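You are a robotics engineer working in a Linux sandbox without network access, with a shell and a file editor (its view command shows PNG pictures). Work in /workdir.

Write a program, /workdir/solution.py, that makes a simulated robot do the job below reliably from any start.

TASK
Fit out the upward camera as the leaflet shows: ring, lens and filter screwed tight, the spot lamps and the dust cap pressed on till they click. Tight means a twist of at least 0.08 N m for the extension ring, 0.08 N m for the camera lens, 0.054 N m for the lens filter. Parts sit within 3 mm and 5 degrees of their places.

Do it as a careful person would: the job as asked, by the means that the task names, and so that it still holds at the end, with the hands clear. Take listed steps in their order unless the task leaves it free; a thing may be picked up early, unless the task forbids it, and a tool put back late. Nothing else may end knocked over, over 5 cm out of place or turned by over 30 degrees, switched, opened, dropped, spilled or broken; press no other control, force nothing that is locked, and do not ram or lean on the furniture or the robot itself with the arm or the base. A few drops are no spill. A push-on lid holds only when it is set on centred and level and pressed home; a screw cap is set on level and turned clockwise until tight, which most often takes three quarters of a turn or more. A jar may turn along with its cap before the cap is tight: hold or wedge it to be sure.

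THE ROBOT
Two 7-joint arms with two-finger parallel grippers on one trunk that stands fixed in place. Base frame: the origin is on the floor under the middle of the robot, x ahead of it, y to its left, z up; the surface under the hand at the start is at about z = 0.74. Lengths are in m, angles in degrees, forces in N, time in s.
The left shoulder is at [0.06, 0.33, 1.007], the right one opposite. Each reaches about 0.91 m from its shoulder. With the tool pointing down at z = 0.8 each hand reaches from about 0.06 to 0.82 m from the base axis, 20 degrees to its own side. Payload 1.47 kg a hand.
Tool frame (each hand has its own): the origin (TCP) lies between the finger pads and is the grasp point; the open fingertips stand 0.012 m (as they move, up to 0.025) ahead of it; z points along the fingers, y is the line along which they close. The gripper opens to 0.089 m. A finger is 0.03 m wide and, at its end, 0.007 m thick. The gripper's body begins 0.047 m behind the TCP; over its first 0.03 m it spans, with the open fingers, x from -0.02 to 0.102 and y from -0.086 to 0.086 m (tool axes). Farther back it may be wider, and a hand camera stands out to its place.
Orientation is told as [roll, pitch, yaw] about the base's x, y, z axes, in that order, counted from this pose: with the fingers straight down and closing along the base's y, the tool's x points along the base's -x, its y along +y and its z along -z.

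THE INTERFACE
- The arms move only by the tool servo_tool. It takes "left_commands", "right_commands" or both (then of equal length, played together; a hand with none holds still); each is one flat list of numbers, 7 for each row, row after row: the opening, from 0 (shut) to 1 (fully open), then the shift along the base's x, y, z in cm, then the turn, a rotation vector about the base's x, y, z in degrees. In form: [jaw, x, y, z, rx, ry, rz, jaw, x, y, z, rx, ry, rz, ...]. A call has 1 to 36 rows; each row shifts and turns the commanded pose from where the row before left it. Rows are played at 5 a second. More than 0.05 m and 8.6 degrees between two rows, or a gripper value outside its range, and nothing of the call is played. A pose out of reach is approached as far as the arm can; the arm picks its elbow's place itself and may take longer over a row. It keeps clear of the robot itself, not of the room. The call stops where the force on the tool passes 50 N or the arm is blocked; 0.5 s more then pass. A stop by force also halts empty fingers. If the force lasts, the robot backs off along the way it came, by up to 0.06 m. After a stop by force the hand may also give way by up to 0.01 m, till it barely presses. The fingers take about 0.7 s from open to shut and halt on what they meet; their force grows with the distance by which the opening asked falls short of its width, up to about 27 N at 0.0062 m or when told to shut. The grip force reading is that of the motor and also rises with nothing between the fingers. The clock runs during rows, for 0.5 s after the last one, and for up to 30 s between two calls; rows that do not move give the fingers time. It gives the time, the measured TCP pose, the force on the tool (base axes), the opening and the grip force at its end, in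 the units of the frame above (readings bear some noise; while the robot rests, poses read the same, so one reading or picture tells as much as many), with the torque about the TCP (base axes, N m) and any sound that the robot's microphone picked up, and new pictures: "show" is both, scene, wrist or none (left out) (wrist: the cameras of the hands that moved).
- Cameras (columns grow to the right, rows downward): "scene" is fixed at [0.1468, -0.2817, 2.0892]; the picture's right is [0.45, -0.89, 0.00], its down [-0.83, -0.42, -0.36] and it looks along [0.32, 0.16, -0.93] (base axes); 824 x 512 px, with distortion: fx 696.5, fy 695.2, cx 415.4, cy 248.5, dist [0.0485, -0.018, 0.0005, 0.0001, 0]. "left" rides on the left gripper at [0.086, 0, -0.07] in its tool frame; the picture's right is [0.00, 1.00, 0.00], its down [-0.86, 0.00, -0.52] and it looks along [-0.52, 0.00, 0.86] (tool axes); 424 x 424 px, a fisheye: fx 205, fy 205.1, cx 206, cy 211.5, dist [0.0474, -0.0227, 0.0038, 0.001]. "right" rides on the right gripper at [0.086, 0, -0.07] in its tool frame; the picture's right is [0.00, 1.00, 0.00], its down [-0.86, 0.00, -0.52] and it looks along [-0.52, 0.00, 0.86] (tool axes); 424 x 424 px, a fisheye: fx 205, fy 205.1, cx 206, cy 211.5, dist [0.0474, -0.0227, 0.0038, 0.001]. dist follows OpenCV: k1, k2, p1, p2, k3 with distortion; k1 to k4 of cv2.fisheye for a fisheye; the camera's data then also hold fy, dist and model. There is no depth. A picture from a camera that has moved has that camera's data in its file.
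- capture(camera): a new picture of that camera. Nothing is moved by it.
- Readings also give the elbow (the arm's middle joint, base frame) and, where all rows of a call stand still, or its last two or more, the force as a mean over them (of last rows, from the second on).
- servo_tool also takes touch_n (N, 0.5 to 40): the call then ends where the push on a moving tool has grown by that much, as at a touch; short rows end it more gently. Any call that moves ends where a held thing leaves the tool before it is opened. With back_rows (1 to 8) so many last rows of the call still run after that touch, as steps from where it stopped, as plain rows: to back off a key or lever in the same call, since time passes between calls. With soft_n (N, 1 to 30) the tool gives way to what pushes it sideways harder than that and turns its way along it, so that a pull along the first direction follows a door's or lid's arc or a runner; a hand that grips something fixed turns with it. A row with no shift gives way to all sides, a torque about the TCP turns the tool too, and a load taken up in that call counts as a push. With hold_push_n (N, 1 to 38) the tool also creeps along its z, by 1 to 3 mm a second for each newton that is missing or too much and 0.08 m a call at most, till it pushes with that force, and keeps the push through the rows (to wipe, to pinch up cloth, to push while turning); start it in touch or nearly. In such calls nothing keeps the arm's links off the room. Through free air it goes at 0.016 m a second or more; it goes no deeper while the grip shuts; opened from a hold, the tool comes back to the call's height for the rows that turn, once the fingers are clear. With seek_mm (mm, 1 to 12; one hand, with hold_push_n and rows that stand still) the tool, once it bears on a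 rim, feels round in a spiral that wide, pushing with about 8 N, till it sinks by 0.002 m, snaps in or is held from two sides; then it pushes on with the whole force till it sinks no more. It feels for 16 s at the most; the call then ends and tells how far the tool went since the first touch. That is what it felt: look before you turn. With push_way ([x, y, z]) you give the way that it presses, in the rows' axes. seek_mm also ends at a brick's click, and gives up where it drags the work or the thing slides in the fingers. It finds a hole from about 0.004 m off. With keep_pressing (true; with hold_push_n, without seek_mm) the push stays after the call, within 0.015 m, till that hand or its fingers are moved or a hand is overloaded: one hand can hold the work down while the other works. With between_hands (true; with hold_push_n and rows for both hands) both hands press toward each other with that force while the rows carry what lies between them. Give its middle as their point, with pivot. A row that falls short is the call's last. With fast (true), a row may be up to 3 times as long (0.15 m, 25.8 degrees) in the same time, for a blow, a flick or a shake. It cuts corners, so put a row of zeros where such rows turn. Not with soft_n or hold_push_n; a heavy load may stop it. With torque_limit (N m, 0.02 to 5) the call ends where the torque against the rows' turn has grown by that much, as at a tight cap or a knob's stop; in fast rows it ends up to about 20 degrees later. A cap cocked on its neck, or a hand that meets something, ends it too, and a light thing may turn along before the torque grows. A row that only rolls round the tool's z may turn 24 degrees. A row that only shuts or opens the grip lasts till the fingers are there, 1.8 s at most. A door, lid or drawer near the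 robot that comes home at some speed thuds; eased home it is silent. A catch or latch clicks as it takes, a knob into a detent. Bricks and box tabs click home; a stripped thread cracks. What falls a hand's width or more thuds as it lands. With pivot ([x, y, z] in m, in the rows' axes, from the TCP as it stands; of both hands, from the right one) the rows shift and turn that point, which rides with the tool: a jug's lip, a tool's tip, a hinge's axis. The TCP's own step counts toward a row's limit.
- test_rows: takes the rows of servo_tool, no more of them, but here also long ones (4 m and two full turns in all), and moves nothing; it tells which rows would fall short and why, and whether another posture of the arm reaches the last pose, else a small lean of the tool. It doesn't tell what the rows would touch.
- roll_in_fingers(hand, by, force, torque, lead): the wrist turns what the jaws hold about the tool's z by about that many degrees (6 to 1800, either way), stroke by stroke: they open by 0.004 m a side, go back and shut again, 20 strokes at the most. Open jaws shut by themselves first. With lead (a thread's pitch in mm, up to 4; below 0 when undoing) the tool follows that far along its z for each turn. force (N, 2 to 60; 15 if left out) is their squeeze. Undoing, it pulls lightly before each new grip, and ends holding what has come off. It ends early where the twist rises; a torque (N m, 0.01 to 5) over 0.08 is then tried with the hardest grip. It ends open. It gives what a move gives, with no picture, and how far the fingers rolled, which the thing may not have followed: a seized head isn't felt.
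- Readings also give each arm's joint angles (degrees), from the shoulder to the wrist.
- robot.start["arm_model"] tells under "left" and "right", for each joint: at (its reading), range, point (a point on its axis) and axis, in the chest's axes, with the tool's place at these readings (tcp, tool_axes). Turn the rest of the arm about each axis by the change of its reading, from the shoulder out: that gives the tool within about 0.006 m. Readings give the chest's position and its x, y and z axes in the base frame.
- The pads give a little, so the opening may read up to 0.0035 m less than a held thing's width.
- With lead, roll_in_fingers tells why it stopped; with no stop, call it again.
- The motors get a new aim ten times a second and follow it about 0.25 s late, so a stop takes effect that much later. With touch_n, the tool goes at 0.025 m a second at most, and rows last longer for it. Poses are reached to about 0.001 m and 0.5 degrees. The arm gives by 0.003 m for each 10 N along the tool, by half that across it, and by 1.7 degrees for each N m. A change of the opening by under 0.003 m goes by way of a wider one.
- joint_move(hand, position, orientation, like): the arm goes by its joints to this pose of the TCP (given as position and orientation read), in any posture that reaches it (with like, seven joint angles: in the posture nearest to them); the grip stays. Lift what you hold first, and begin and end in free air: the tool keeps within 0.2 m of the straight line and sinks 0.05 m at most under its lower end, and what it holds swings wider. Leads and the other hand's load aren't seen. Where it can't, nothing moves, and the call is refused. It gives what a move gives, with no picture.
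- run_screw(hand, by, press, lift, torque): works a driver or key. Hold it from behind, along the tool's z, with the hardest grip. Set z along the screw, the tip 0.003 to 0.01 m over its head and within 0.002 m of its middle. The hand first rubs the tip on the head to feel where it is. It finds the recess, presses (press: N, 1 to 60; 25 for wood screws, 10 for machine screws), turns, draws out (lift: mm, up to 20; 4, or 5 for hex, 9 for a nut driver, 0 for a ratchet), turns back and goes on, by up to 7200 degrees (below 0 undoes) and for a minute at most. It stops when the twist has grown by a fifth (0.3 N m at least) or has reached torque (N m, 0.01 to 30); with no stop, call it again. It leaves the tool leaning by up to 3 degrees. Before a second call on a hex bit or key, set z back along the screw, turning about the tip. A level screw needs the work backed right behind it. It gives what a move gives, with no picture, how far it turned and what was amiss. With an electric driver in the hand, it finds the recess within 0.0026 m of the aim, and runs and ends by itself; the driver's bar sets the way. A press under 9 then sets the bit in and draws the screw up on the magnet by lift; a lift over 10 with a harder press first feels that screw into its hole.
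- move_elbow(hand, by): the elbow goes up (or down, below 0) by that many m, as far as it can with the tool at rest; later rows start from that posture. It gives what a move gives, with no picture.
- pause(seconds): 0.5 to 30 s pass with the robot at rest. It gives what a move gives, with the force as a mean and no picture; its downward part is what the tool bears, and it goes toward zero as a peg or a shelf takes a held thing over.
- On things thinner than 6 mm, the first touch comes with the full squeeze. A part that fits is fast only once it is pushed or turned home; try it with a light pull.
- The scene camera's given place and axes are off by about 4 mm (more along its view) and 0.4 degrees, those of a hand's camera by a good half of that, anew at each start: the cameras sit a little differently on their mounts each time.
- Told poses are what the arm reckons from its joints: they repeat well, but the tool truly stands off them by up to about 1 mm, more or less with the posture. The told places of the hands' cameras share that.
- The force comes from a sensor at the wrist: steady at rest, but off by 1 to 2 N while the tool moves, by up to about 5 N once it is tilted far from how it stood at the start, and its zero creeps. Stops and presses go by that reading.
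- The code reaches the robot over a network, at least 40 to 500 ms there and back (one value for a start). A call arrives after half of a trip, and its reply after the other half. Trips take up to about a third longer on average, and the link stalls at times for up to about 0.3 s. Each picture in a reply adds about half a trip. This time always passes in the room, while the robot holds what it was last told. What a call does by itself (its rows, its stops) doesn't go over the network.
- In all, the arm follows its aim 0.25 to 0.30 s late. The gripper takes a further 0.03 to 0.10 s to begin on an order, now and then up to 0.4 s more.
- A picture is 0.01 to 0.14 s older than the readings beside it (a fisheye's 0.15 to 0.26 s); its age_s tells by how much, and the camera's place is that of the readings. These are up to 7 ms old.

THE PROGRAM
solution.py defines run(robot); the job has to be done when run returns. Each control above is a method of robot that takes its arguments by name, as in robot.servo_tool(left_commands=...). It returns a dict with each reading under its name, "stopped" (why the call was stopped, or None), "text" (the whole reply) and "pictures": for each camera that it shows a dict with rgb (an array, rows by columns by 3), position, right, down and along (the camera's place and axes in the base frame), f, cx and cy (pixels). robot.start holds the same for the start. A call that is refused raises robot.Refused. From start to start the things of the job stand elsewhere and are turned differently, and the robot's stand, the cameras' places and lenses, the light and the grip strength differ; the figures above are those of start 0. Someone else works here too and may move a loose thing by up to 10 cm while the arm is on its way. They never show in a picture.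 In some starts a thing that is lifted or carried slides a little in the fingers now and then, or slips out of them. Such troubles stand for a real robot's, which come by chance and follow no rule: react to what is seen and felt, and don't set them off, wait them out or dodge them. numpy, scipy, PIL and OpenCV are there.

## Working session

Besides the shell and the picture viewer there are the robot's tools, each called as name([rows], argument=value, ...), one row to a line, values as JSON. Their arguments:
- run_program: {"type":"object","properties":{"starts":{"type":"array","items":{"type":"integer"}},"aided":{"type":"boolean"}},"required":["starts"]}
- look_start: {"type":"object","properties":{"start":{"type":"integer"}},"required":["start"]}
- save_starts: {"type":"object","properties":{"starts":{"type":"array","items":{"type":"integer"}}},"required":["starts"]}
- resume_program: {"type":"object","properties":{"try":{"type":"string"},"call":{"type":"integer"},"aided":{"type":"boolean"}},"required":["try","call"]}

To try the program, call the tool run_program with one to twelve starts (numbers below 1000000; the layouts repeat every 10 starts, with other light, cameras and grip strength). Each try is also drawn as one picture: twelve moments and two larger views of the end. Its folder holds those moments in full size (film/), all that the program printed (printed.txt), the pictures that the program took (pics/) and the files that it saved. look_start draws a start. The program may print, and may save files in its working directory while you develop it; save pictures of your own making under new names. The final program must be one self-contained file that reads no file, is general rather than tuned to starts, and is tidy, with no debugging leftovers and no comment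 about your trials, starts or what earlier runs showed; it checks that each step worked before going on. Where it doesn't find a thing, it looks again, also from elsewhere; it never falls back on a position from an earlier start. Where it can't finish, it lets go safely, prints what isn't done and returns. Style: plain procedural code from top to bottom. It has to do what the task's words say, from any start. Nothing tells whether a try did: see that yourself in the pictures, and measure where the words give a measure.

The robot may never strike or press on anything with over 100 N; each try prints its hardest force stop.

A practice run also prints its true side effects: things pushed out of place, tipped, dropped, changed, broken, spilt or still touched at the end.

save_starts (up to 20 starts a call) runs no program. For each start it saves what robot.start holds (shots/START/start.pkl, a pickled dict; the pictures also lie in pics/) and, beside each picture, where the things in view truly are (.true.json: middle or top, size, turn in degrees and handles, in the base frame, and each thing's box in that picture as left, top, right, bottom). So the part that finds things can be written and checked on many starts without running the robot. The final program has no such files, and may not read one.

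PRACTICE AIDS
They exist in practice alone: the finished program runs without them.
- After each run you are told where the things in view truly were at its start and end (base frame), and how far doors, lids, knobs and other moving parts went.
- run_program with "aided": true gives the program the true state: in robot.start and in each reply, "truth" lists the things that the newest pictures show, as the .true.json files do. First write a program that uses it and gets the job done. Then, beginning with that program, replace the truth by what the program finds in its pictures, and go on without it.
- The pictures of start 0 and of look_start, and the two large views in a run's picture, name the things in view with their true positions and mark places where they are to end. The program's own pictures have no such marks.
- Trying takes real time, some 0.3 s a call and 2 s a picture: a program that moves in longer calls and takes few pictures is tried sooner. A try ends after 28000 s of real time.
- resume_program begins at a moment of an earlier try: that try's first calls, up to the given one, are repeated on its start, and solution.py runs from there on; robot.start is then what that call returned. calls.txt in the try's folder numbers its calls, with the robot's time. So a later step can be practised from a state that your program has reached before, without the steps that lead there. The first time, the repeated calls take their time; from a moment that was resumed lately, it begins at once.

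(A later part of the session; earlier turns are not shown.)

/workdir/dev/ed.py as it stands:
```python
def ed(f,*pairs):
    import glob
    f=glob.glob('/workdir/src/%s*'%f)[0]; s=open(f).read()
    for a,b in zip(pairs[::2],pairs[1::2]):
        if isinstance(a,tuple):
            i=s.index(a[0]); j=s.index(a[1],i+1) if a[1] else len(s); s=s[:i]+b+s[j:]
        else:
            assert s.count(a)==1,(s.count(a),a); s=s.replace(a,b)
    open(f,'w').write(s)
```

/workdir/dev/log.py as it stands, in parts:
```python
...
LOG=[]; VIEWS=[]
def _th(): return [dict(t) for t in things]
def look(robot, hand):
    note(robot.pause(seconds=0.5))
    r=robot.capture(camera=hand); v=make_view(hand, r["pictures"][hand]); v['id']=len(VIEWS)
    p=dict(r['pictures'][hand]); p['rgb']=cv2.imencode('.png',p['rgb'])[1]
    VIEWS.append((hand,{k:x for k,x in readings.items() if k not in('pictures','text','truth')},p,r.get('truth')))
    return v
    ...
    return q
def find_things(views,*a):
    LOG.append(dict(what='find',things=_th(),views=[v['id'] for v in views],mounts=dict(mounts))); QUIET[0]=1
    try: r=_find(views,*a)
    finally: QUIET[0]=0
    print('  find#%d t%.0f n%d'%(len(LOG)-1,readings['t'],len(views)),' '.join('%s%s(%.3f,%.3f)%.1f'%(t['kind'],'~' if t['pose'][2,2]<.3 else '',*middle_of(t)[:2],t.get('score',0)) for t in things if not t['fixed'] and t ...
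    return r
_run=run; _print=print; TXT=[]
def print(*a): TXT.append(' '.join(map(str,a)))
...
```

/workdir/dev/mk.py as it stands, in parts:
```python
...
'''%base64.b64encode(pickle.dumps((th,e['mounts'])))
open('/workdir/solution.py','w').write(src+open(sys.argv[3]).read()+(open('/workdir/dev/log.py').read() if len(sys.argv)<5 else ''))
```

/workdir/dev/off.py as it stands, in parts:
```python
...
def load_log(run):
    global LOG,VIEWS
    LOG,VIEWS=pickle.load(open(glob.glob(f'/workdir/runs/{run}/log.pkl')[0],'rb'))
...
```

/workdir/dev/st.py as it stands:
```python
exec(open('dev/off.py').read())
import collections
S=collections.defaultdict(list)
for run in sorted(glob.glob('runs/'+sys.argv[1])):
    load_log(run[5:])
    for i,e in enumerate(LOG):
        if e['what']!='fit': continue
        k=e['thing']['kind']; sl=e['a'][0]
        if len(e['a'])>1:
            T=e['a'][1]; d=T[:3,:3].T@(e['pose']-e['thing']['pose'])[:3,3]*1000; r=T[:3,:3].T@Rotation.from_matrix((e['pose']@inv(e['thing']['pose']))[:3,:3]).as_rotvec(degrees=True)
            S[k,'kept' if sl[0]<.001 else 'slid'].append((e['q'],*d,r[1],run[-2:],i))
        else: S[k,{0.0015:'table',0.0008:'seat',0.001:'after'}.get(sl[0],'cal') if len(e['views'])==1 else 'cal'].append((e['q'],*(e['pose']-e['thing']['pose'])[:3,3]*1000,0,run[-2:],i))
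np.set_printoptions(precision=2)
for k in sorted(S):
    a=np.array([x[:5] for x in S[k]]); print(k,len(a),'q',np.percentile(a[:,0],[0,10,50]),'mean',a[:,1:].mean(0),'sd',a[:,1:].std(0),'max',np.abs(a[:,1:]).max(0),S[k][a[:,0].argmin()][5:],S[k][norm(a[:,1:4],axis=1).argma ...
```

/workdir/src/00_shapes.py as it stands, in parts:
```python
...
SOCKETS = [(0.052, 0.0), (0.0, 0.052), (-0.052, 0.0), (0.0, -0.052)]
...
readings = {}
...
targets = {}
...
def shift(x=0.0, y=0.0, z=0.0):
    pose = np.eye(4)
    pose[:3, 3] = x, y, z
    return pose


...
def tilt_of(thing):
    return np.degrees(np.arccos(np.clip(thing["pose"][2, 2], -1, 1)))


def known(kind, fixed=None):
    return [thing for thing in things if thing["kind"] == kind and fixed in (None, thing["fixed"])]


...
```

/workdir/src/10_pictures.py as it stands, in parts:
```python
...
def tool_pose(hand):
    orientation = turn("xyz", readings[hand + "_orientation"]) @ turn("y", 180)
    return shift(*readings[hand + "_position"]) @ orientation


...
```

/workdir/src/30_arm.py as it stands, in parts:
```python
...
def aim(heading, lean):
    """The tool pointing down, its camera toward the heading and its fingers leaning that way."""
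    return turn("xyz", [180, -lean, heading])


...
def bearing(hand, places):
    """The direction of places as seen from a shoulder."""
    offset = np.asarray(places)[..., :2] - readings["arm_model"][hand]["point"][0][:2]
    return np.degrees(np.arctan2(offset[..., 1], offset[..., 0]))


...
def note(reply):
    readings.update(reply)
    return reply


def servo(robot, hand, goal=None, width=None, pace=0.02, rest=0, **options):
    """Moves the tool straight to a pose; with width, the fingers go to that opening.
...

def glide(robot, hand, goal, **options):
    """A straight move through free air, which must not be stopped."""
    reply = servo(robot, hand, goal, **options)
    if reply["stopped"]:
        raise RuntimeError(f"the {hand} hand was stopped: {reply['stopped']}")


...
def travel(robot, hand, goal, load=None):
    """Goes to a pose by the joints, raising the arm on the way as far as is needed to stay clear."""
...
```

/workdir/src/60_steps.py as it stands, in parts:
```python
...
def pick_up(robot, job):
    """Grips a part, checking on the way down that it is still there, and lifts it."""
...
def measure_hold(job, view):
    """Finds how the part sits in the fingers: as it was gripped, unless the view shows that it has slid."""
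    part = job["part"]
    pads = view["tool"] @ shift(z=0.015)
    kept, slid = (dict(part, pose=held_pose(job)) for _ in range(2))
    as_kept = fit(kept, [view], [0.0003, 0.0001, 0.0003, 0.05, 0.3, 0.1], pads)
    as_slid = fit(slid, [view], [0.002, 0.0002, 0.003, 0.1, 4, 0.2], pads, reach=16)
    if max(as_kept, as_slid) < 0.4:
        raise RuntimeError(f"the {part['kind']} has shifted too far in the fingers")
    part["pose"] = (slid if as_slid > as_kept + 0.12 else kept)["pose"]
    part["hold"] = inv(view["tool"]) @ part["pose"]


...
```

View /workdir/v/a.png

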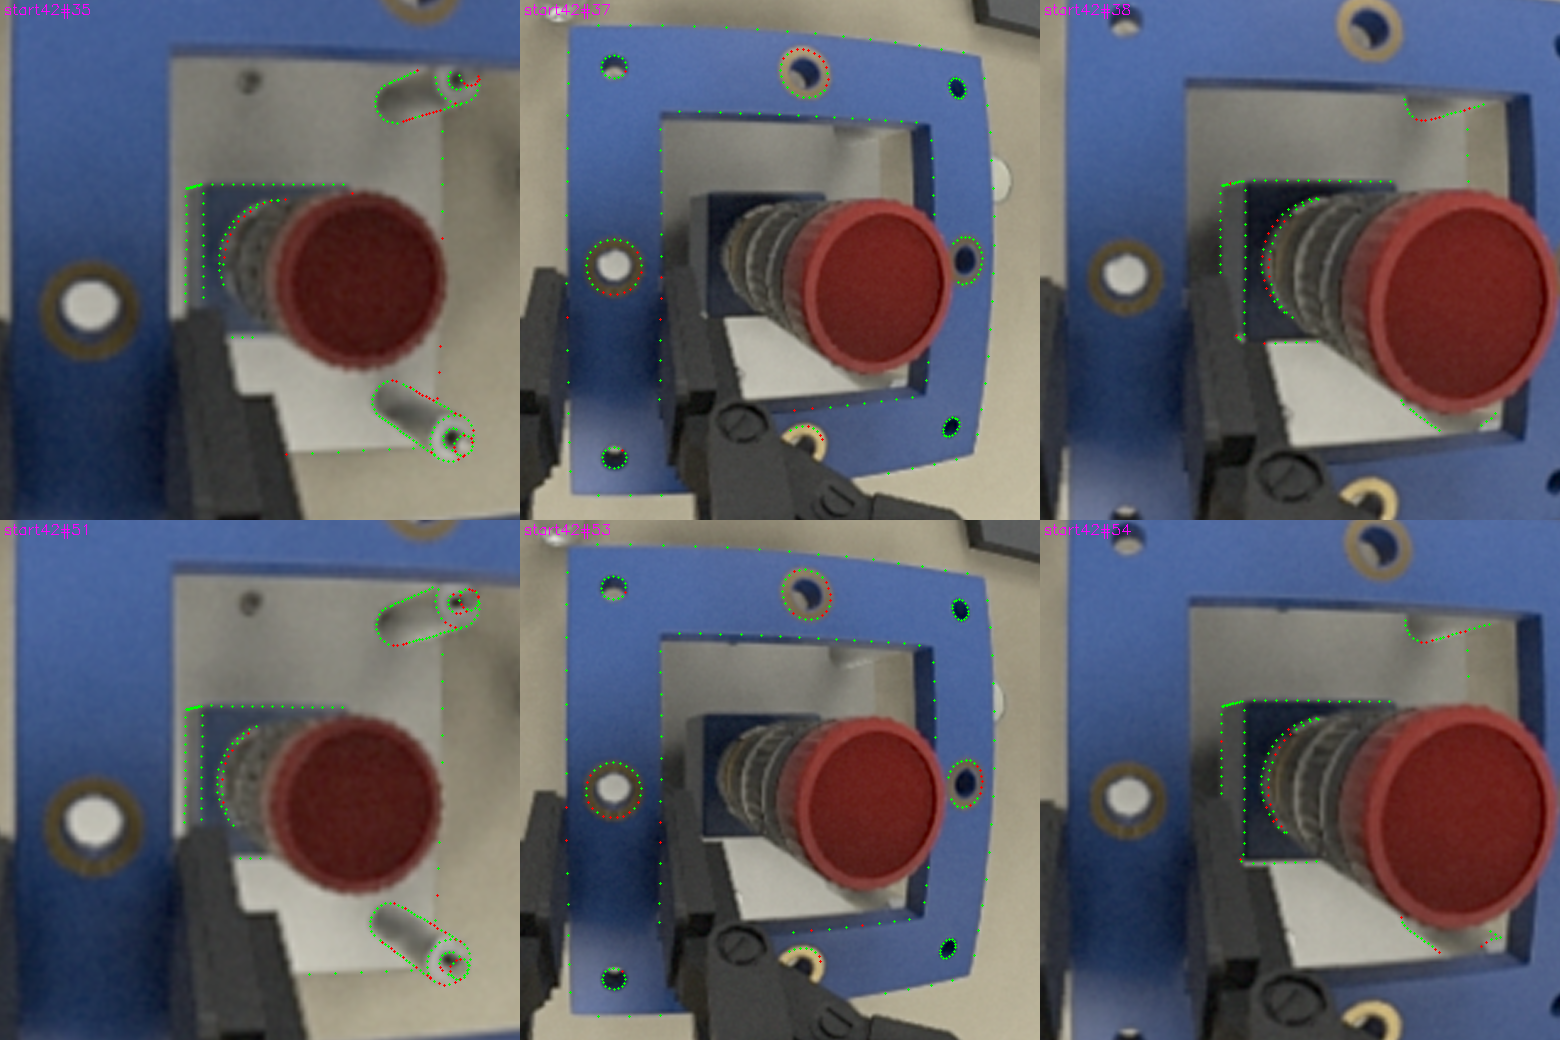

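```bash
cd /workdir && cat > dev/t17.py <<'E'
exec(open('dev/off.py').read())
A=[]
for run in sorted(glob.glob('runs/024_*'))+['runs/026_start42']:
    load_log(run[5:]); prev=None
    for i,e in enumerate(LOG):
        if e['what']=='fit' and len(e['a'])>1 and e['a'][0][0]<.001 and i+2<len(LOG) and LOG[i+2]['what']=='fit' and LOG[i+2]['a'][0][0]==.0008:
            host=LOG[i+2]['thing']['pose']; P=inv(host)@e['thing']['pose']; k=e['thing']['kind']
            xy=P[:2,3]
            if k=='lamp': xy=min((xy-s for s in np.array(SOCKETS)),key=norm)
            second=prev==i-3; prev=i
            if second: A.append(np.r_[xy*1000,np.degrees(P[:2,2])])
            if run.endswith('026_start42') and k=='frame' or (second and norm(xy)>.0009): print(run[5:],i,k,second,(xy*1000).round(1),'z %.4f'%P[2,3],np.degrees(P[:2,2]).round(2),'yaw %.2f'%((np.degrees(np.arctan2(P[1,0],P[0,0]))+45)%90-45))
A=np.array(A); print(len(A),A.std(0),np.abs(A).max(0))
E
python dev/t17.py; grep -h "press" runs/024_*/log.txt | awk '{print}' | wc -l; ls runs/026_start42
```

```text
024_start43 36 frame True [0.8 1. ] z 0.0836 [-0.05  0.05] yaw 0.07
024_start44 9 ring True [0.6 0.9] z 0.0743 [-0.16 -0.25] yaw 30.02
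024_start44 81 cap True [-1.   0.7] z 0.0826 [ 0.13 -0.1 ] yaw -14.97
024_start45 79 lamp True [-0.5 -0.9] z 0.0236 [ 0.1  -0.04] yaw 30.05
024_start46 9 ring True [0.7 0.6] z 0.0744 [ 0.09 -0.  ] yaw 14.96
024_start47 36 frame True [ 0.9 -0.6] z 0.0833 [-0.    0.05] yaw 0.20
024_start48 63 lamp True [ 0.9 -0.2] z 0.0245 [-0.28 -0.17] yaw -14.77
024_start49 9 ring True [1.  0.5] z 0.0744 [-0.13 -0.24] yaw 14.73
026_start42 33 frame False [0.6 0.2] z 0.1515 [ 0.01 -0.  ] yaw -0.00
026_start42 36 frame True [0.5 1.2] z 0.0836 [ 0.08 -0.02] yaw -0.22
026_start42 39 frame True [0.4 1.5] z 0.0929 [ 0.22 -0.11] yaw 0.24
026_start42 42 frame True [0.4 1.4] z 0.0828 [0.07 0.05] yaw -0.18
026_start42 49 frame False [ 0.3 -1. ] z 0.1514 [ 0.11 -0.1 ] yaw 0.04
026_start42 52 frame True [0.  0.2] z 0.0843 [-0.08  0.09] yaw -0.12
105 [0.3659 0.45   0.1452 0.1189] [1.0319 1.5208 0.3469 0.2829]
247
calls.txt
film
film.png
log.pkl
log.txt
pics
printed.txt
solution.py
```

```bash
cd /workdir && cat > solution.py <<'E'
import numpy as np
def run(robot):
    p0=np.array(robot.start['right_position']); cmd=np.zeros(3)
    print(robot.start['right_joint angles'])
    def go(d,n=2,**k):
        d=np.array(d,float); r=robot.servo_tool(right_commands=[0,*(d/10/n),0,0,0]*n,**k); cmd[:]+=d
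        print(d,k,'off',((np.array(r['right_position'])-p0)*1000-cmd).round(1),r['right_orientation'],r['right_joint angles'],r['stopped'])
    go([0,0,-8],touch_n=6); go([0,0,0],5); go([0,0,0],10)
    go([0,0,8]); go([0,0,-8]); go([0,-.7,0],1); go([0,-.7,0],1); go([0,0,8]); go([0,0,-8]); go([0,1.4,0],1)
    go([0,0,8]); go([0,-5,0]); go([0,5,0]); go([0,5,0]); go([0,-5,0]); go([0,0,-8]); go([0,0,8]); go([5,0,0]); go([-5,0,0]); go([-5,0,0]); go([5,0,0]); go([0,0,-8])
E
```

```text
(no output)
```

resume_program(try="026_start42", call=391)

```text
start 42: the program ran to its end; ended at 783 s after 22 calls; force stops 0; side effects: uc frame is still touched; picture: runs/027_start42/film.png
truly, at the start (base frame, m): lamp frame middle [0.616, -0.308, 0.746], turned -178.0 degrees; extension ring middle [0.679, 0.122, 0.749], turned 92.0 degrees; camera lens middle [0.673, 0.264, 0.764], turned 58.0 degrees; lens filter middle [0.62, 0.132, 0.747], turned -74.0 degrees; spot lamp middle [0.749, 0.067, 0.763], turned 153.0 degrees; spot lamp middle [0.714, -0.271, 0.763], turned -116.0 degrees; spot lamp middle [0.669, -0.118, 0.763], turned -92.0 degrees; spot lamp middle [0.807, -0.031, 0.763], turned -147.0 degrees; dust cap middle [0.753, 0.138, 0.746], turned -49.0 degrees
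truly, at the end (base frame, m): lamp frame middle [0.64, -0.009, 0.822], turned 180.0 degrees; extension ring middle [0.64, -0.01, 0.807], turned 122.0 degrees; camera lens middle [0.64, -0.01, 0.836], turned 88.0 degrees; lens filter middle [0.64, -0.01, 0.865], turned -44.0 degrees; spot lamp middle [0.749, 0.067, 0.763], turned 153.0 degrees; spot lamp middle [0.714, -0.271, 0.763], turned -116.0 degrees; spot lamp middle [0.669, -0.118, 0.763], turned -92.0 degrees; spot lamp middle [0.807, -0.031, 0.763], turned -147.0 degrees; dust cap middle [0.753, 0.138, 0.746], turned -49.0 degrees; leaflet middle [0.965, -0.035, 0.873], turned -93.0 degrees; lamp holder middle [0.78, -0.25, 0.748], turned -90.0 degrees
[40.5, 32.3, -4.6, 100.3, -37.2, 26.8, 67.5]
[ 0.  0. -8.] {'touch_n': 6} off [-0.4  0.7 -0. ] [0.1, 31.2, -179.8] [40.9, 33.2, -5.0, 100.4, -37.8, 26.0, 68.4] None
[0. 0. 0.] {} off [-0.3  0.5 -0. ] [0.1, 31.1, -179.8] [40.8, 33.2, -5.0, 100.4, -37.7, 26.0, 68.4] None
[0. 0. 0.] {} off [-0.3  0.5 -0. ] [0.1, 31.1, -179.8] [40.8, 33.2, -5.0, 100.4, -37.7, 26.0, 68.4] None
[0. 0. 8.] {} off [-0.1  0.6 -0.1] [0.1, 31.1, -179.9] [40.6, 32.3, -4.6, 100.3, -37.1, 26.8, 67.6] None
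[ 0.  0. -8.] {} off [-0.2  0.2 -0.4] [0.2, 31.1, -179.8] [40.8, 33.2, -5.1, 100.4, -37.7, 25.9, 68.4] None
[ 0.  -0.7  0. ] {} off [-1.   0.1  0.5] [0.1, 31.1, -179.8] [40.8, 32.9, -5.1, 100.7, -37.7, 25.9, 68.3] None
[ 0.  -0.7  0. ] {} off [-0.8  0.7  0.1] [0.1, 31.1, -179.8] [40.8, 33.0, -5.1, 100.6, -37.7, 25.8, 68.3] None
[0. 0. 8.] {} off [-0.4  0.7  0.3] [0.1, 31.1, -179.9] [40.5, 32.2, -4.7, 100.6, -37.1, 26.7, 67.5] None
[ 0.  0. -8.] {} off [-0.4  0.2 -0.2] [0.2, 31.1, -179.8] [40.8, 33.0, -5.1, 100.7, -37.7, 25.8, 68.3] None
[0.  1.4 0. ] {} off [-0.5  0.1  0.8] [0.1, 31.1, -179.8] [40.8, 33.1, -5.0, 100.4, -37.6, 26.0, 68.2] None
[0. 0. 8.] {} off [-0.2  0.2  0.3] [0.1, 31.1, -179.9] [40.6, 32.3, -4.7, 100.4, -37.1, 26.8, 67.5] None
[ 0. -5.  0.] {} off [-0.1 -0.4  0.3] [0.1, 31.2, -179.8] [40.3, 31.7, -4.9, 101.3, -37.3, 26.2, 67.4] None
[0. 5. 0.] {} off [-0.2 -0.2  0.3] [0.1, 31.1, -179.8] [40.6, 32.2, -4.7, 100.5, -37.1, 26.7, 67.5] None
[0. 5. 0.] {} off [-0.3 -0.   0.5] [0.1, 31.1, -179.8] [40.9, 32.8, -4.6, 99.5, -36.9, 27.3, 67.6] None
[ 0. -5.  0.] {} off [0.2 0.2 0. ] [0.1, 31.1, -179.9] [40.6, 32.3, -4.7, 100.3, -37.0, 26.7, 67.5] None
[ 0.  0. -8.] {} off [-0.1 -0.4  0.3] [0.1, 31.1, -179.8] [40.9, 33.1, -5.2, 100.5, -37.6, 25.9, 68.2] None
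[0. 0. 8.] {} off [ 0.3 -0.2  0.3] [0.1, 31.1, -179.9] [40.6, 32.3, -4.7, 100.4, -37.0, 26.7, 67.4] None
[5. 0. 0.] {} off [-0.3  0.   0.5] [0.1, 31.1, -179.8] [40.2, 32.9, -4.5, 99.4, -36.6, 26.9, 66.8] None
[-5.  0.  0.] {} off [ 0.4 -0.4  0.1] [0.1, 31.1, -179.8] [40.6, 32.3, -4.8, 100.4, -37.0, 26.7, 67.4] None
[-5.  0.  0.] {} off [0.1 0.1 0.5] [0.1, 31.2, -179.8] [41.2, 31.6, -5.0, 101.4, -37.4, 26.5, 68.1] None
[5. 0. 0.] {} off [-0.3 -0.1  0. ] [0.1, 31.1, -179.8] [40.7, 32.3, -4.8, 100.5, -37.0, 26.7, 67.5] None
[ 0.  0. -8.] {} off [-0.2 -0.1  0.3] [0.1, 31.2, -179.8] [41.0, 33.1, -5.2, 100.5, -37.5, 25.9, 68.2] None
```

```bash
cd /workdir && python dev/st.py '024_*' | grep "frame\|base" | cut -c1-220; sed -n '/locate/p' runs/026_start40/log.txt | cut -c1-250
```

```text
('base', 'cal') 24 q [0.72 0.74 0.8 ] mean [-0.21 -0.7   0.03  0.  ] sd [1.24 1.47 0.48 0.  ] max [3.15 4.08 1.23 0.  ] ('42', 2) ('48', 1)
('base', 'seat') 82 q [0.42 0.5  0.79] mean [-0.01 -0.02  0.07  0.  ] sd [0.37 0.3  0.2  0.  ] max [1.58 1.04 0.71 0.  ] ('46', 39) ('53', 8)
('frame', 'after') 10 q [0.79 0.84 0.9 ] mean [ 0.07  0.16 -0.15  0.  ] sd [0.25 0.31 0.49 0.  ] max [0.43 0.83 1.   0.  ] ('47', 39) ('47', 39)
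('frame', 'kept') 20 q [0.38 0.8  0.84] mean [-0.05 -0.   -0.03 -0.08] sd [0.23 0.08 0.23 0.08] max [0.84 0.24 0.6  0.23] ('46', 37) ('53', 33)
('frame', 'seat') 102 q [0.67 0.77 0.86] mean [ 0.03  0.03 -0.05  0.  ] sd [0.37 0.32 0.25 0.  ] max [1.47 1.04 0.9  0.  ] ('53', 80) ('44', 71)
('frame', 'slid') 20 q [0.81 0.82 0.86] mean [-0.25  0.01  0.16 -0.45] sd [0.8  0.14 0.89 1.42] max [3.55 0.39 3.84 6.61] ('47', 37) ('46', 38)
('frame', 'table') 20 q [0.9  0.91 0.93] mean [-0.08 -0.03  0.13  0.  ] sd [0.33 0.18 0.23 0.  ] max [1.09 0.41 0.63 0.  ] ('48', 32) ('44', 31)
  locate lamp [ 0.6253 -0.1704  0.7507] tilt 90 0.6547008547008547 [np.float64(0.79), np.float64(0.77), np.float64(0.69), np.float64(0.77), np.float64(0.73), np.float64(0.78)] [(153, 90), (150, 90), (147, 90), (127, 90), (127, 90), (125, 90), (120, 9
```

```bash
cd /workdir && python - <<'E'
exec(open('dev/ed.py').read())
ed('30','''def glide(''','''def settle(robot, hand):
    """Lets the arm come to rest; where it stands clearly off its aim, later moves allow for that."""
    note(robot.pause(seconds=0.5))
    miss = (tool_pose(hand) - targets[hand])[:3, 3]
    targets[hand] = shift(*miss - np.clip(miss, -0.0005, 0.0005)) @ targets[hand]


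def glide(''')
ed('40','''    note(robot.pause(seconds=0.5))
''','''    settle(robot, hand)
''')
ed('60','''(slid if as_slid > as_kept + 0.12 else kept)''','''(slid if as_slid > as_kept + 0.12 or part["kind"] == "frame" else kept)''')
s=open('dev/log.py').read()
s=s.replace("    note(robot.pause(seconds=0.5))\n","    settle(robot, hand)\n")
s=s.replace("_run=run;","""_locate=locate
def locate(kind,place,views):
    LOG.append(dict(what='insp',things=_th(),views=[v['id'] for v in views],mounts=dict(mounts),kind=kind,place=place)); QUIET[0]=1
    try: r=_locate(kind,place,views)
    finally: QUIET[0]=0
    LOG[-1]['result']=r and dict(r)
    print('TROUBLE insp#%d'%(len(LOG)-1),kind,np.round(place,3),len(views),r and 'tilt %.0f q%.2f'%(tilt_of(r),r['score']))
    return r
_run=run;""")
s=s.replace("def find_things(views,*a):","def find_things(views,*a):")
open('dev/log.py','w').write(s)
E
cat > dev/r10.py <<'E'
_carry=carry_out; _dropped=set()
def carry_out(robot,job):
    kind=job['part']['kind']; h=job['hand']
    if kind in _dropped or kind not in DROP:
        if not job['mounting']: print('TROUBLE aside',kind,h,job['lean'],np.round(job['seat'][:3,2]),np.round(job['seat'][:3,3],3))
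        return _carry(robot,job)
    _dropped.add(kind); rng=np.random.default_rng(int(readings['t']*10)); B=known('base')[0]['pose']
    pick_up(robot,job)
    at=B[:3,3]+np.r_[rng.uniform(-.14,-.06),rng.uniform(-.14,.14),.11]
    travel(robot,h,shift(*at)@aim(bearing(h,at),rng.uniform(30,65)),job['part']); servo(robot,h,width=.089)
    raise RuntimeError('dev release')
E
(cat src/*.py; echo "DROP=('ring','lens','filter','cap')"; cat dev/r10.py dev/log.py) > solution.py
```

```text
(no output)
```

run_program(starts=[60,62,63,64,65,66], aided=true)

```text
start 60: the program ran to its end; ended at 2338 s after 1307 calls; force stops 0; side effects: none; picture: runs/028_start60/film.png
truly, at the start (base frame, m): lamp frame middle [0.462, -0.18, 0.746], turned -20.0 degrees; extension ring middle [0.742, -0.029, 0.749], turned -44.0 degrees; camera lens middle [0.689, 0.286, 0.764], turned 95.0 degrees; lens filter middle [0.6, -0.071, 0.747], turned -26.0 degrees; spot lamp middle [0.707, 0.101, 0.763], turned -127.0 degrees; spot lamp middle [0.609, -0.128, 0.763], turned -30.0 degrees; spot lamp middle [0.608, -0.267, 0.763], turned 162.0 degrees; spot lamp middle [0.885, -0.24, 0.763], turned -51.0 degrees; dust cap middle [0.436, 0.166, 0.746], turned 111.0 degrees; lamp holder middle [0.73, -0.2, 0.748], turned -90.0 degrees
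truly, at the end (base frame, m): lamp frame middle [0.59, 0.04, 0.808], turned 0.0 degrees; extension ring middle [0.59, 0.04, 0.807], turned -109.0 degrees; camera lens middle [0.59, 0.04, 0.836], turned -22.0 degrees; spot lamp middle [0.642, 0.04, 0.829], turned -127.0 degrees; spot lamp middle [0.538, 0.04, 0.829], turned -30.0 degrees; spot lamp middle [0.59, 0.092, 0.829], turned -138.0 degrees; spot lamp middle [0.59, -0.012, 0.829], turned 9.0 degrees; dust cap middle [0.59, 0.04, 0.873], turned 7.0 degrees
TROUBLE 299.0 ring dev release
TROUBLE insp#8 ring [0.548 0.238 0.751] 6 tilt 180 q0.79
TROUBLE aside ring left -115 [-1.  0.  0.] [0.411 0.05  0.756]
TROUBLE aside ring right 55 [0. 0. 1.] [ 0.35 -0.05  0.74]
TROUBLE 728.0 lens dev release
TROUBLE insp#36 lens [ 0.569 -0.116  0.758] 6 tilt 90 q0.75
TROUBLE aside lens right 80 [-1.  0.  0.] [0.427 0.05  0.758]
TROUBLE aside lens left -45 [0. 0. 1.] [0.55 0.2  0.74]
TROUBLE 1149.2 filter dev release
TROUBLE insp#64 filter [0.608 0.224 0.749] 6 tilt 180 q0.72
TROUBLE aside filter left -115 [-1.  0.  0.] [0.409 0.05  0.758]
TROUBLE aside filter right 55 [0. 0. 1.] [ 0.35 -0.05  0.74]
TROUBLE 1799.0 cap dev release
TROUBLE insp#137 cap [0.442 0.174 0.746] 6 tilt 180 q0.92
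TROUBLE aside cap right -125 [-1.  0.  0.] [ 0.407 -0.05   0.762]
TROUBLE 1988.8 cap the cap did not stay where it was put
TROUBLE insp#146 cap [ 0.382 -0.054  0.746] 6 tilt 90 q0.74
TROUBLE aside cap left 55 [0. 0. 1.] [0.4  0.1  0.74]
TROUBLE 2163.9 cap the cap did not stay where it was put
TROUBLE insp#155 cap [0.401 0.1   0.746] 6 tilt 0 q0.94
END t 2337.5 cpu 310

start 62: the program ran to its end; ended at 1315 s after 677 calls; force stops 0; side effects: none; picture: runs/028_start62/film.png
truly, at the start (base frame, m): lamp frame middle [0.616, -0.308, 0.746], turned -178.0 degrees; extension ring middle [0.679, 0.122, 0.749], turned 92.0 degrees; camera lens middle [0.673, 0.264, 0.764], turned 58.0 degrees; lens filter middle [0.62, 0.132, 0.747], turned -74.0 degrees; spot lamp middle [0.749, 0.067, 0.763], turned 153.0 degrees; spot lamp middle [0.714, -0.271, 0.763], turned -116.0 degrees; spot lamp middle [0.669, -0.118, 0.763], turned -92.0 degrees; spot lamp middle [0.807, -0.031, 0.763], turned -147.0 degrees; dust cap middle [0.753, 0.138, 0.746], turned -49.0 degrees
truly, at the end (base frame, m): lamp frame middle [0.616, -0.308, 0.746], turned -178.0 degrees; extension ring middle [0.637, -0.008, 0.811], turned -56.0 degrees; camera lens middle [0.673, 0.264, 0.764], turned 58.0 degrees; lens filter middle [0.62, 0.132, 0.747], turned -74.0 degrees; spot lamp middle [0.749, 0.067, 0.763], turned 153.0 degrees; spot lamp middle [0.714, -0.271, 0.763], turned -116.0 degrees; spot lamp middle [0.669, -0.118, 0.763], turned -92.0 degrees; spot lamp middle [0.807, -0.031, 0.763], turned -147.0 degrees; dust cap middle [0.753, 0.138, 0.746], turned -49.0 degrees
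TROUBLE 300.7 ring dev release
TROUBLE insp#8 ring [ 0.582 -0.031  0.759] 6 tilt 90 q0.72
TROUBLE 436.9 ring no ring can be taken
TROUBLE 563.8 ring the ring is not where it was seen
TROUBLE 672.8 ring the ring is not where it was seen
TROUBLE 773.5 ring the ring is not where it was seen
TROUBLE 841.9 ring no ring can be taken
TROUBLE 968.3 ring the ring is not where it was seen
TROUBLE 1037.9 ring no ring can be taken
TROUBLE 1163.0 ring the ring is not where it was seen
TROUBLE 1301.0 ring the ring is not held as it should be
Not done: ring, lens, filter, frame, lamp, cap (the ring could not be mounted)
END t 1314.7 cpu 363

start 63: the program ran to its end; ended at 3183 s after 1672 calls; force stops 0; side effects: none; picture: runs/028_start63/film.png
truly, at the start (base frame, m): lamp frame middle [0.48, -0.533, 0.746], turned -7.0 degrees; extension ring middle [0.449, -0.404, 0.749], turned -88.0 degrees; camera lens middle [0.55, -0.088, 0.764], turned -67.0 degrees; lens filter middle [0.694, -0.358, 0.747], turned 56.0 degrees; spot lamp middle [0.583, -0.678, 0.763], turned 119.0 degrees; spot lamp middle [0.696, -0.665, 0.751], turned -86.0 degrees; spot lamp middle [0.65, -0.519, 0.751], turned -75.0 degrees; spot lamp middle [0.665, -0.728, 0.763], turned -107.0 degrees; dust cap middle [0.687, -0.048, 0.746], turned 109.0 degrees
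truly, at the end (base frame, m): lamp frame middle [0.59, -0.36, 0.808], turned 0.0 degrees; extension ring middle [0.59, -0.36, 0.807], turned 39.0 degrees; camera lens middle [0.59, -0.36, 0.836], turned -56.0 degrees; lens filter middle [0.59, -0.36, 0.865], turned 168.0 degrees; spot lamp middle [0.642, -0.36, 0.829], turned 164.0 degrees; spot lamp middle [0.59, -0.308, 0.829], turned -71.0 degrees; spot lamp middle [0.59, -0.412, 0.829], turned -80.0 degrees; spot lamp middle [0.538, -0.36, 0.829], turned -82.0 degrees; dust cap middle [0.501, -0.201, 0.746], turned -140.0 degrees
TROUBLE 300.3 ring dev release
TROUBLE insp#8 ring [ 0.524 -0.263  0.751] 6 tilt 0 q0.83
TROUBLE posture [ 15.  19.   1. 127.  -0.   5.  -2.] [25.6, 23.5, 1.0, 108.7, -0.7, 48.0, -3.0]
TROUBLE 631.4 lens the right arm was stopped: stopped (right hand): the held thing left the tool; the commanded pose is now the measured one
TROUBLE insp#22 lens [ 0.546 -0.073  0.767] 6 tilt 0 q0.86
TROUBLE 963.3 filter dev release
TROUBLE insp#36 filter [ 0.39  -0.447  0.749] 6 tilt 180 q0.69
TROUBLE aside filter right -125 [-1.  0.  0.] [ 0.509 -0.2    0.758]
TROUBLE aside filter left 55 [0. 0. 1.] [ 0.6  -0.2   0.74]
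TROUBLE 1653.9 cap dev release
TROUBLE insp#109 cap [ 0.542 -0.222  0.746] 6 tilt 180 q0.88
TROUBLE aside cap right -115 [-1.  0.  0.] [ 0.407 -0.25   0.762]
TROUBLE aside cap left 55 [0. 0. 1.] [ 0.45 -0.15  0.74]
TROUBLE 1861.1 cap the left hand was stopped: stopped in row 11 (left hand): the held thing left the tool; the commanded pose is now the measured one
TROUBLE insp#121 cap [ 0.34  -0.244  0.746] 6 tilt 180 q0.87
TROUBLE aside cap right -125 [-1.  0.  0.] [ 0.507 -0.2    0.762]
TROUBLE 2044.9 cap the cap did not stay where it was put
TROUBLE insp#130 cap [ 0.504 -0.198  0.746] 6 tilt 90 q0.72
TROUBLE aside cap right 55 [0. 0. 1.] [ 0.6  -0.2   0.74]
TROUBLE 2207.3 cap the cap did not stay where it was put
TROUBLE insp#139 cap [ 0.6   -0.199  0.746] 6 tilt 180 q0.90
TROUBLE aside cap right -115 [-1.  0.  0.] [ 0.457 -0.2    0.762]
TROUBLE 2365.2 cap the right arm was stopped: stopped (right hand): the held thing left the tool; the commanded pose is now the measured one
TROUBLE insp#144 cap [ 0.474 -0.191  0.746] 6 tilt 180 q0.91
TROUBLE aside cap right -115 [-1.  0.  0.] [ 0.607 -0.2    0.762]
TROUBLE 2536.4 cap the cap did not stay where it was put
TROUBLE insp#153 cap [ 0.602 -0.192  0.746] 6 tilt 90 q0.72
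TROUBLE aside cap right 65 [0. 0. 1.] [ 0.5  -0.2   0.74]
TROUBLE 2706.5 cap the cap did not stay where it was put
TROUBLE insp#162 cap [ 0.5   -0.199  0.746] 6 tilt 180 q0.88
TROUBLE aside cap right -125 [-1.  0.  0.] [ 0.407 -0.25   0.762]
TROUBLE 2879.2 cap the cap did not stay where it was put
TROUBLE insp#171 cap [ 0.403 -0.25   0.746] 6 tilt 90 q0.71
TROUBLE aside cap left 55 [0. 0. 1.] [ 0.5  -0.2   0.74]
TROUBLE 3052.6 cap the cap did not stay where it was put
TROUBLE insp#180 cap [ 0.502 -0.199  0.746] 6 tilt 0 q0.86
Not done: cap (the cap could not be mounted)
END t 3182.7 cpu 412

start 64: the program ran to its end; ended at 1735 s after 1082 calls; force stops 0; side effects: none; picture: runs/028_start64/film.png
truly, at the start (base frame, m): lamp frame middle [0.539, -0.153, 0.746], turned -102.0 degrees; extension ring middle [0.637, 0.336, 0.749], turned 177.0 degrees; camera lens middle [0.619, 0.267, 0.764], turned -138.0 degrees; lens filter middle [0.757, 0.268, 0.747], turned 36.0 degrees; spot lamp middle [0.753, 0.084, 0.763], turned 41.0 degrees; spot lamp middle [0.715, 0.187, 0.763], turned 76.0 degrees; spot lamp middle [0.725, -0.199, 0.763], turned -95.0 degrees; spot lamp middle [0.713, -0.019, 0.763], turned 35.0 degrees; dust cap middle [0.543, 0.19, 0.746], turned -126.0 degrees
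truly, at the end (base frame, m): lamp frame middle [0.64, 0.09, 0.808], turned -90.0 degrees; extension ring middle [0.64, 0.09, 0.807], turned -75.0 degrees; camera lens middle [0.64, 0.09, 0.836], turned 134.0 degrees; spot lamp middle [0.64, 0.142, 0.829], turned -64.0 degrees; spot lamp middle [0.692, 0.09, 0.829], turned 47.0 degrees; spot lamp middle [0.588, 0.09, 0.829], turned -95.0 degrees; spot lamp middle [0.64, 0.038, 0.829], turned -10.0 degrees; dust cap middle [0.64, 0.09, 0.873], turned -76.0 degrees
TROUBLE 268.1 ring dev release
TROUBLE insp#8 ring [ 0.462 -0.134  0.751] 6 tilt 90 q0.77
TROUBLE insp#9 cap [0.547 0.221 0.746] 6 tilt 0 q0.96
TROUBLE aside ring left 55 [0. 0. 1.] [0.45 0.05 0.74]
TROUBLE 643.0 lens dev release
TROUBLE insp#30 lens [ 0.489 -0.028  0.758] 6 tilt 90 q0.79
TROUBLE aside lens left -45 [0. 0. 1.] [0.45 0.1  0.74]
TROUBLE 826.2 lens the lens is not where it was seen
TROUBLE insp#40 lens [0.404 0.169 0.767] 6 tilt 0 q0.91
TROUBLE 1095.5 filter dev release
TROUBLE insp#54 filter [ 0.653 -0.015  0.749] 6 tilt 0 q0.86
TROUBLE 1566.9 cap dev release
TROUBLE insp#113 cap [ 0.616 -0.035  0.746] 6 tilt 0 q0.92
END t 1734.8 cpu 288

start 65: the program ran to its end; ended at 12096 s after 6185 calls; force stops 0; side effects: none; picture: runs/028_start65/film.png
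truly, at the start (base frame, m): lamp frame middle [0.511, -0.122, 0.746], turned 175.0 degrees; extension ring middle [0.719, 0.168, 0.749], turned 71.0 degrees; camera lens middle [0.642, 0.181, 0.764], turned 113.0 degrees; lens filter middle [0.519, 0.162, 0.747], turned 153.0 degrees; spot lamp middle [0.541, 0.027, 0.771], turned 154.0 degrees; spot lamp middle [0.753, -0.018, 0.763], turned 105.0 degrees; spot lamp middle [0.635, -0.212, 0.751], turned -84.0 degrees; spot lamp middle [0.656, -0.282, 0.763], turned 53.0 degrees; dust cap middle [0.388, 0.166, 0.746], turned 168.0 degrees
truly, at the end (base frame, m): lamp frame middle [0.401, 0.05, 0.746], turned 180.0 degrees; extension ring middle [0.59, 0.04, 0.807], turned 48.0 degrees; camera lens middle [0.576, -0.039, 0.764], turned 158.0 degrees; lens filter middle [0.476, 0.252, 0.747], turned 153.0 degrees; spot lamp middle [0.554, 0.054, 0.759], turned -176.0 degrees; spot lamp middle [0.753, -0.018, 0.763], turned 105.0 degrees; spot lamp middle [0.635, -0.212, 0.751], turned -84.0 degrees; spot lamp middle [0.633, -0.265, 0.751], turned 54.0 degrees; dust cap middle [0.388, 0.166, 0.746], turned 168.0 degrees
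taken
TROUBLE insp#169 lens [ 0.575 -0.041  0.758] 6 tilt 70 q0.78
TROUBLE insp#170 lamp [0.985 0.402 0.768] 6 None
TROUBLE insp#171 lamp [0.541 0.041 0.775] 6 None
TROUBLE insp#172 lamp [0.817 0.059 0.768] 6 None
TROUBLE insp#173 lamp [0.818 0.02  0.768] 6 None
TROUBLE insp#174 lamp [0.829 0.189 0.768] 6 None
TROUBLE insp#176 lens [ 0.576 -0.039  0.758] 6 tilt 70 q0.76
TROUBLE insp#177 lamp [0.539 0.05  0.758] 6 None
TROUBLE insp#178 lamp [0.532 0.024 0.759] 6 None
TROUBLE insp#179 lamp [0.548 0.057 0.775] 6 None
TROUBLE insp#180 lamp [0.554 0.033 0.775] 6 None
TROUBLE insp#181 lamp [0.829 0.189 0.768] 6 None
TROUBLE 9514.9 lens no lens can be taken
TROUBLE insp#183 lens [ 0.577 -0.036  0.758] 6 tilt 70 q0.77
TROUBLE insp#184 lamp [0.818 0.02  0.768] 6 None
TROUBLE insp#185 lamp [0.817 0.058 0.768] 6 None
TROUBLE insp#186 lamp [0.825 0.187 0.768] 6 None
TROUBLE insp#187 lamp [0.987 0.426 0.768] 6 None
TROUBLE insp#188 lamp [ 0.931 -0.291  0.775] 6 None
TROUBLE insp#190 lens [ 0.576 -0.038  0.758] 6 tilt 70 q0.76
TROUBLE insp#191 lamp [0.548 0.059 0.775] 6 None
TROUBLE insp#192 lamp [0.829 0.189 0.768] 6 None
TROUBLE insp#193 lamp [0.37  0.133 0.751] 6 None
TROUBLE insp#194 lamp [0.817 0.016 0.774] 6 None
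TROUBLE insp#195 lamp [ 0.924 -0.278  0.766] 6 None
TROUBLE 10394.7 lens no lens can be taken
TROUBLE insp#197 lens [ 0.576 -0.04   0.758] 6 tilt 70 q0.77
TROUBLE insp#198 lamp [0.986 0.393 0.768] 6 None
TROUBLE insp#199 lamp [0.817 0.059 0.768] 6 None
TROUBLE insp#200 lamp [0.825 0.186 0.768] 6 None
TROUBLE insp#201 lamp [0.988 0.432 0.768] 6 None
TROUBLE insp#202 lamp [ 0.931 -0.291  0.775] 6 None
TROUBLE insp#204 lens [ 0.575 -0.039  0.758] 6 tilt 70 q0.76
TROUBLE insp#205 lamp [0.541 0.074 0.775] 6 tilt 90 q0.65
TROUBLE 11114.7 lens no lens can be taken
TROUBLE insp#207 lens [ 0.576 -0.036  0.758] 6 tilt 70 q0.78
TROUBLE insp#208 lamp [0.817 0.059 0.768] 6 None
TROUBLE insp#209 lamp [0.986 0.403 0.768] 6 None
TROUBLE insp#210 lamp [0.825 0.187 0.768] 6 None
TROUBLE insp#211 lamp [0.988 0.441 0.768] 6 None
TROUBLE insp#212 lamp [ 0.904 -0.284  0.783] 6 None
TROUBLE insp#214 lens [ 0.576 -0.039  0.758] 6 tilt 70 q0.77
TROUBLE insp#215 lamp [0.552 0.065 0.768] 6 None
TROUBLE insp#216 lamp [0.539 0.04  0.768] 6 None
TROUBLE insp#217 lamp [0.829 0.189 0.768] 6 None
TROUBLE insp#218 lamp [0.828 0.024 0.768] 6 None
TROUBLE insp#219 lamp [0.37  0.133 0.751] 6 None
Not done: lens, filter, frame, lamp, cap (the lens could not be mounted)
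END t 12096.1 cpu 2532

start 66: the program ran to its end; ended at 1822 s after 1085 calls; force stops 0; side effects: none; picture: runs/028_start66/film.png
truly, at the start (base frame, m): lamp frame middle [0.486, -0.167, 0.746], turned 63.0 degrees; extension ring middle [0.598, 0.342, 0.749], turned -15.0 degrees; camera lens middle [0.67, 0.308, 0.764], turned 7.0 degrees; lens filter middle [0.712, 0.218, 0.747], turned -122.0 degrees; spot lamp middle [0.757, -0.159, 0.751], turned -106.0 degrees; spot lamp middle [0.724, -0.047, 0.763], turned 62.0 degrees; spot lamp middle [0.629, -0.326, 0.763], turned -143.0 degrees; spot lamp middle [0.7, 0.088, 0.763], turned -127.0 degrees; dust cap middle [0.565, 0.164, 0.746], turned 159.0 degrees
truly, at the end (base frame, m): lamp frame middle [0.59, 0.04, 0.808], turned 90.0 degrees; extension ring middle [0.59, 0.04, 0.807], turned -106.0 degrees; camera lens middle [0.59, 0.04, 0.836], turned 83.0 degrees; spot lamp middle [0.59, -0.012, 0.829], turned -105.0 degrees; spot lamp middle [0.59, 0.092, 0.829], turned 106.0 degrees; spot lamp middle [0.538, 0.04, 0.829], turned -128.0 degrees; spot lamp middle [0.642, 0.04, 0.829], turned -128.0 degrees; dust cap middle [0.59, 0.04, 0.873], turned 169.0 degrees
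TROUBLE 273.9 ring dev release
TROUBLE insp#8 ring [ 0.563 -0.074  0.751] 6 tilt 90 q0.77
TROUBLE aside ring right -35 [0. 0. 1.] [0.4  0.05 0.74]
TROUBLE 605.4 lens dev release
TROUBLE insp#29 lens [0.423 0.104 0.758] 6 tilt 90 q0.78
TROUBLE aside lens right 65 [0. 0. 1.] [ 0.4  -0.    0.74]
TROUBLE 959.5 filter dev release
TROUBLE insp#50 filter [ 0.653 -0.049  0.749] 6 tilt 180 q0.82
TROUBLE aside filter right -125 [-1.  0.  0.] [0.359 0.05  0.758]
TROUBLE aside filter left 55 [0. 0. 1.] [0.4  0.15 0.74]
TROUBLE refused [ 51. -14.   1. 155. -77.  23. -58.] [ 26.  19.  -1. 175.  -5. -80.  -1.]
TROUBLE aside lamp right 100 [-1.  0.  0.] [0.428 0.05  0.75 ]
TROUBLE 1605.2 cap dev release
TROUBLE insp#130 cap [ 0.572 -0.279  0.746] 6 tilt 90 q0.72
TROUBLE aside cap right -35 [0. 0. 1.] [0.4  0.05 0.74]
END t 1822.4 cpu 273
```

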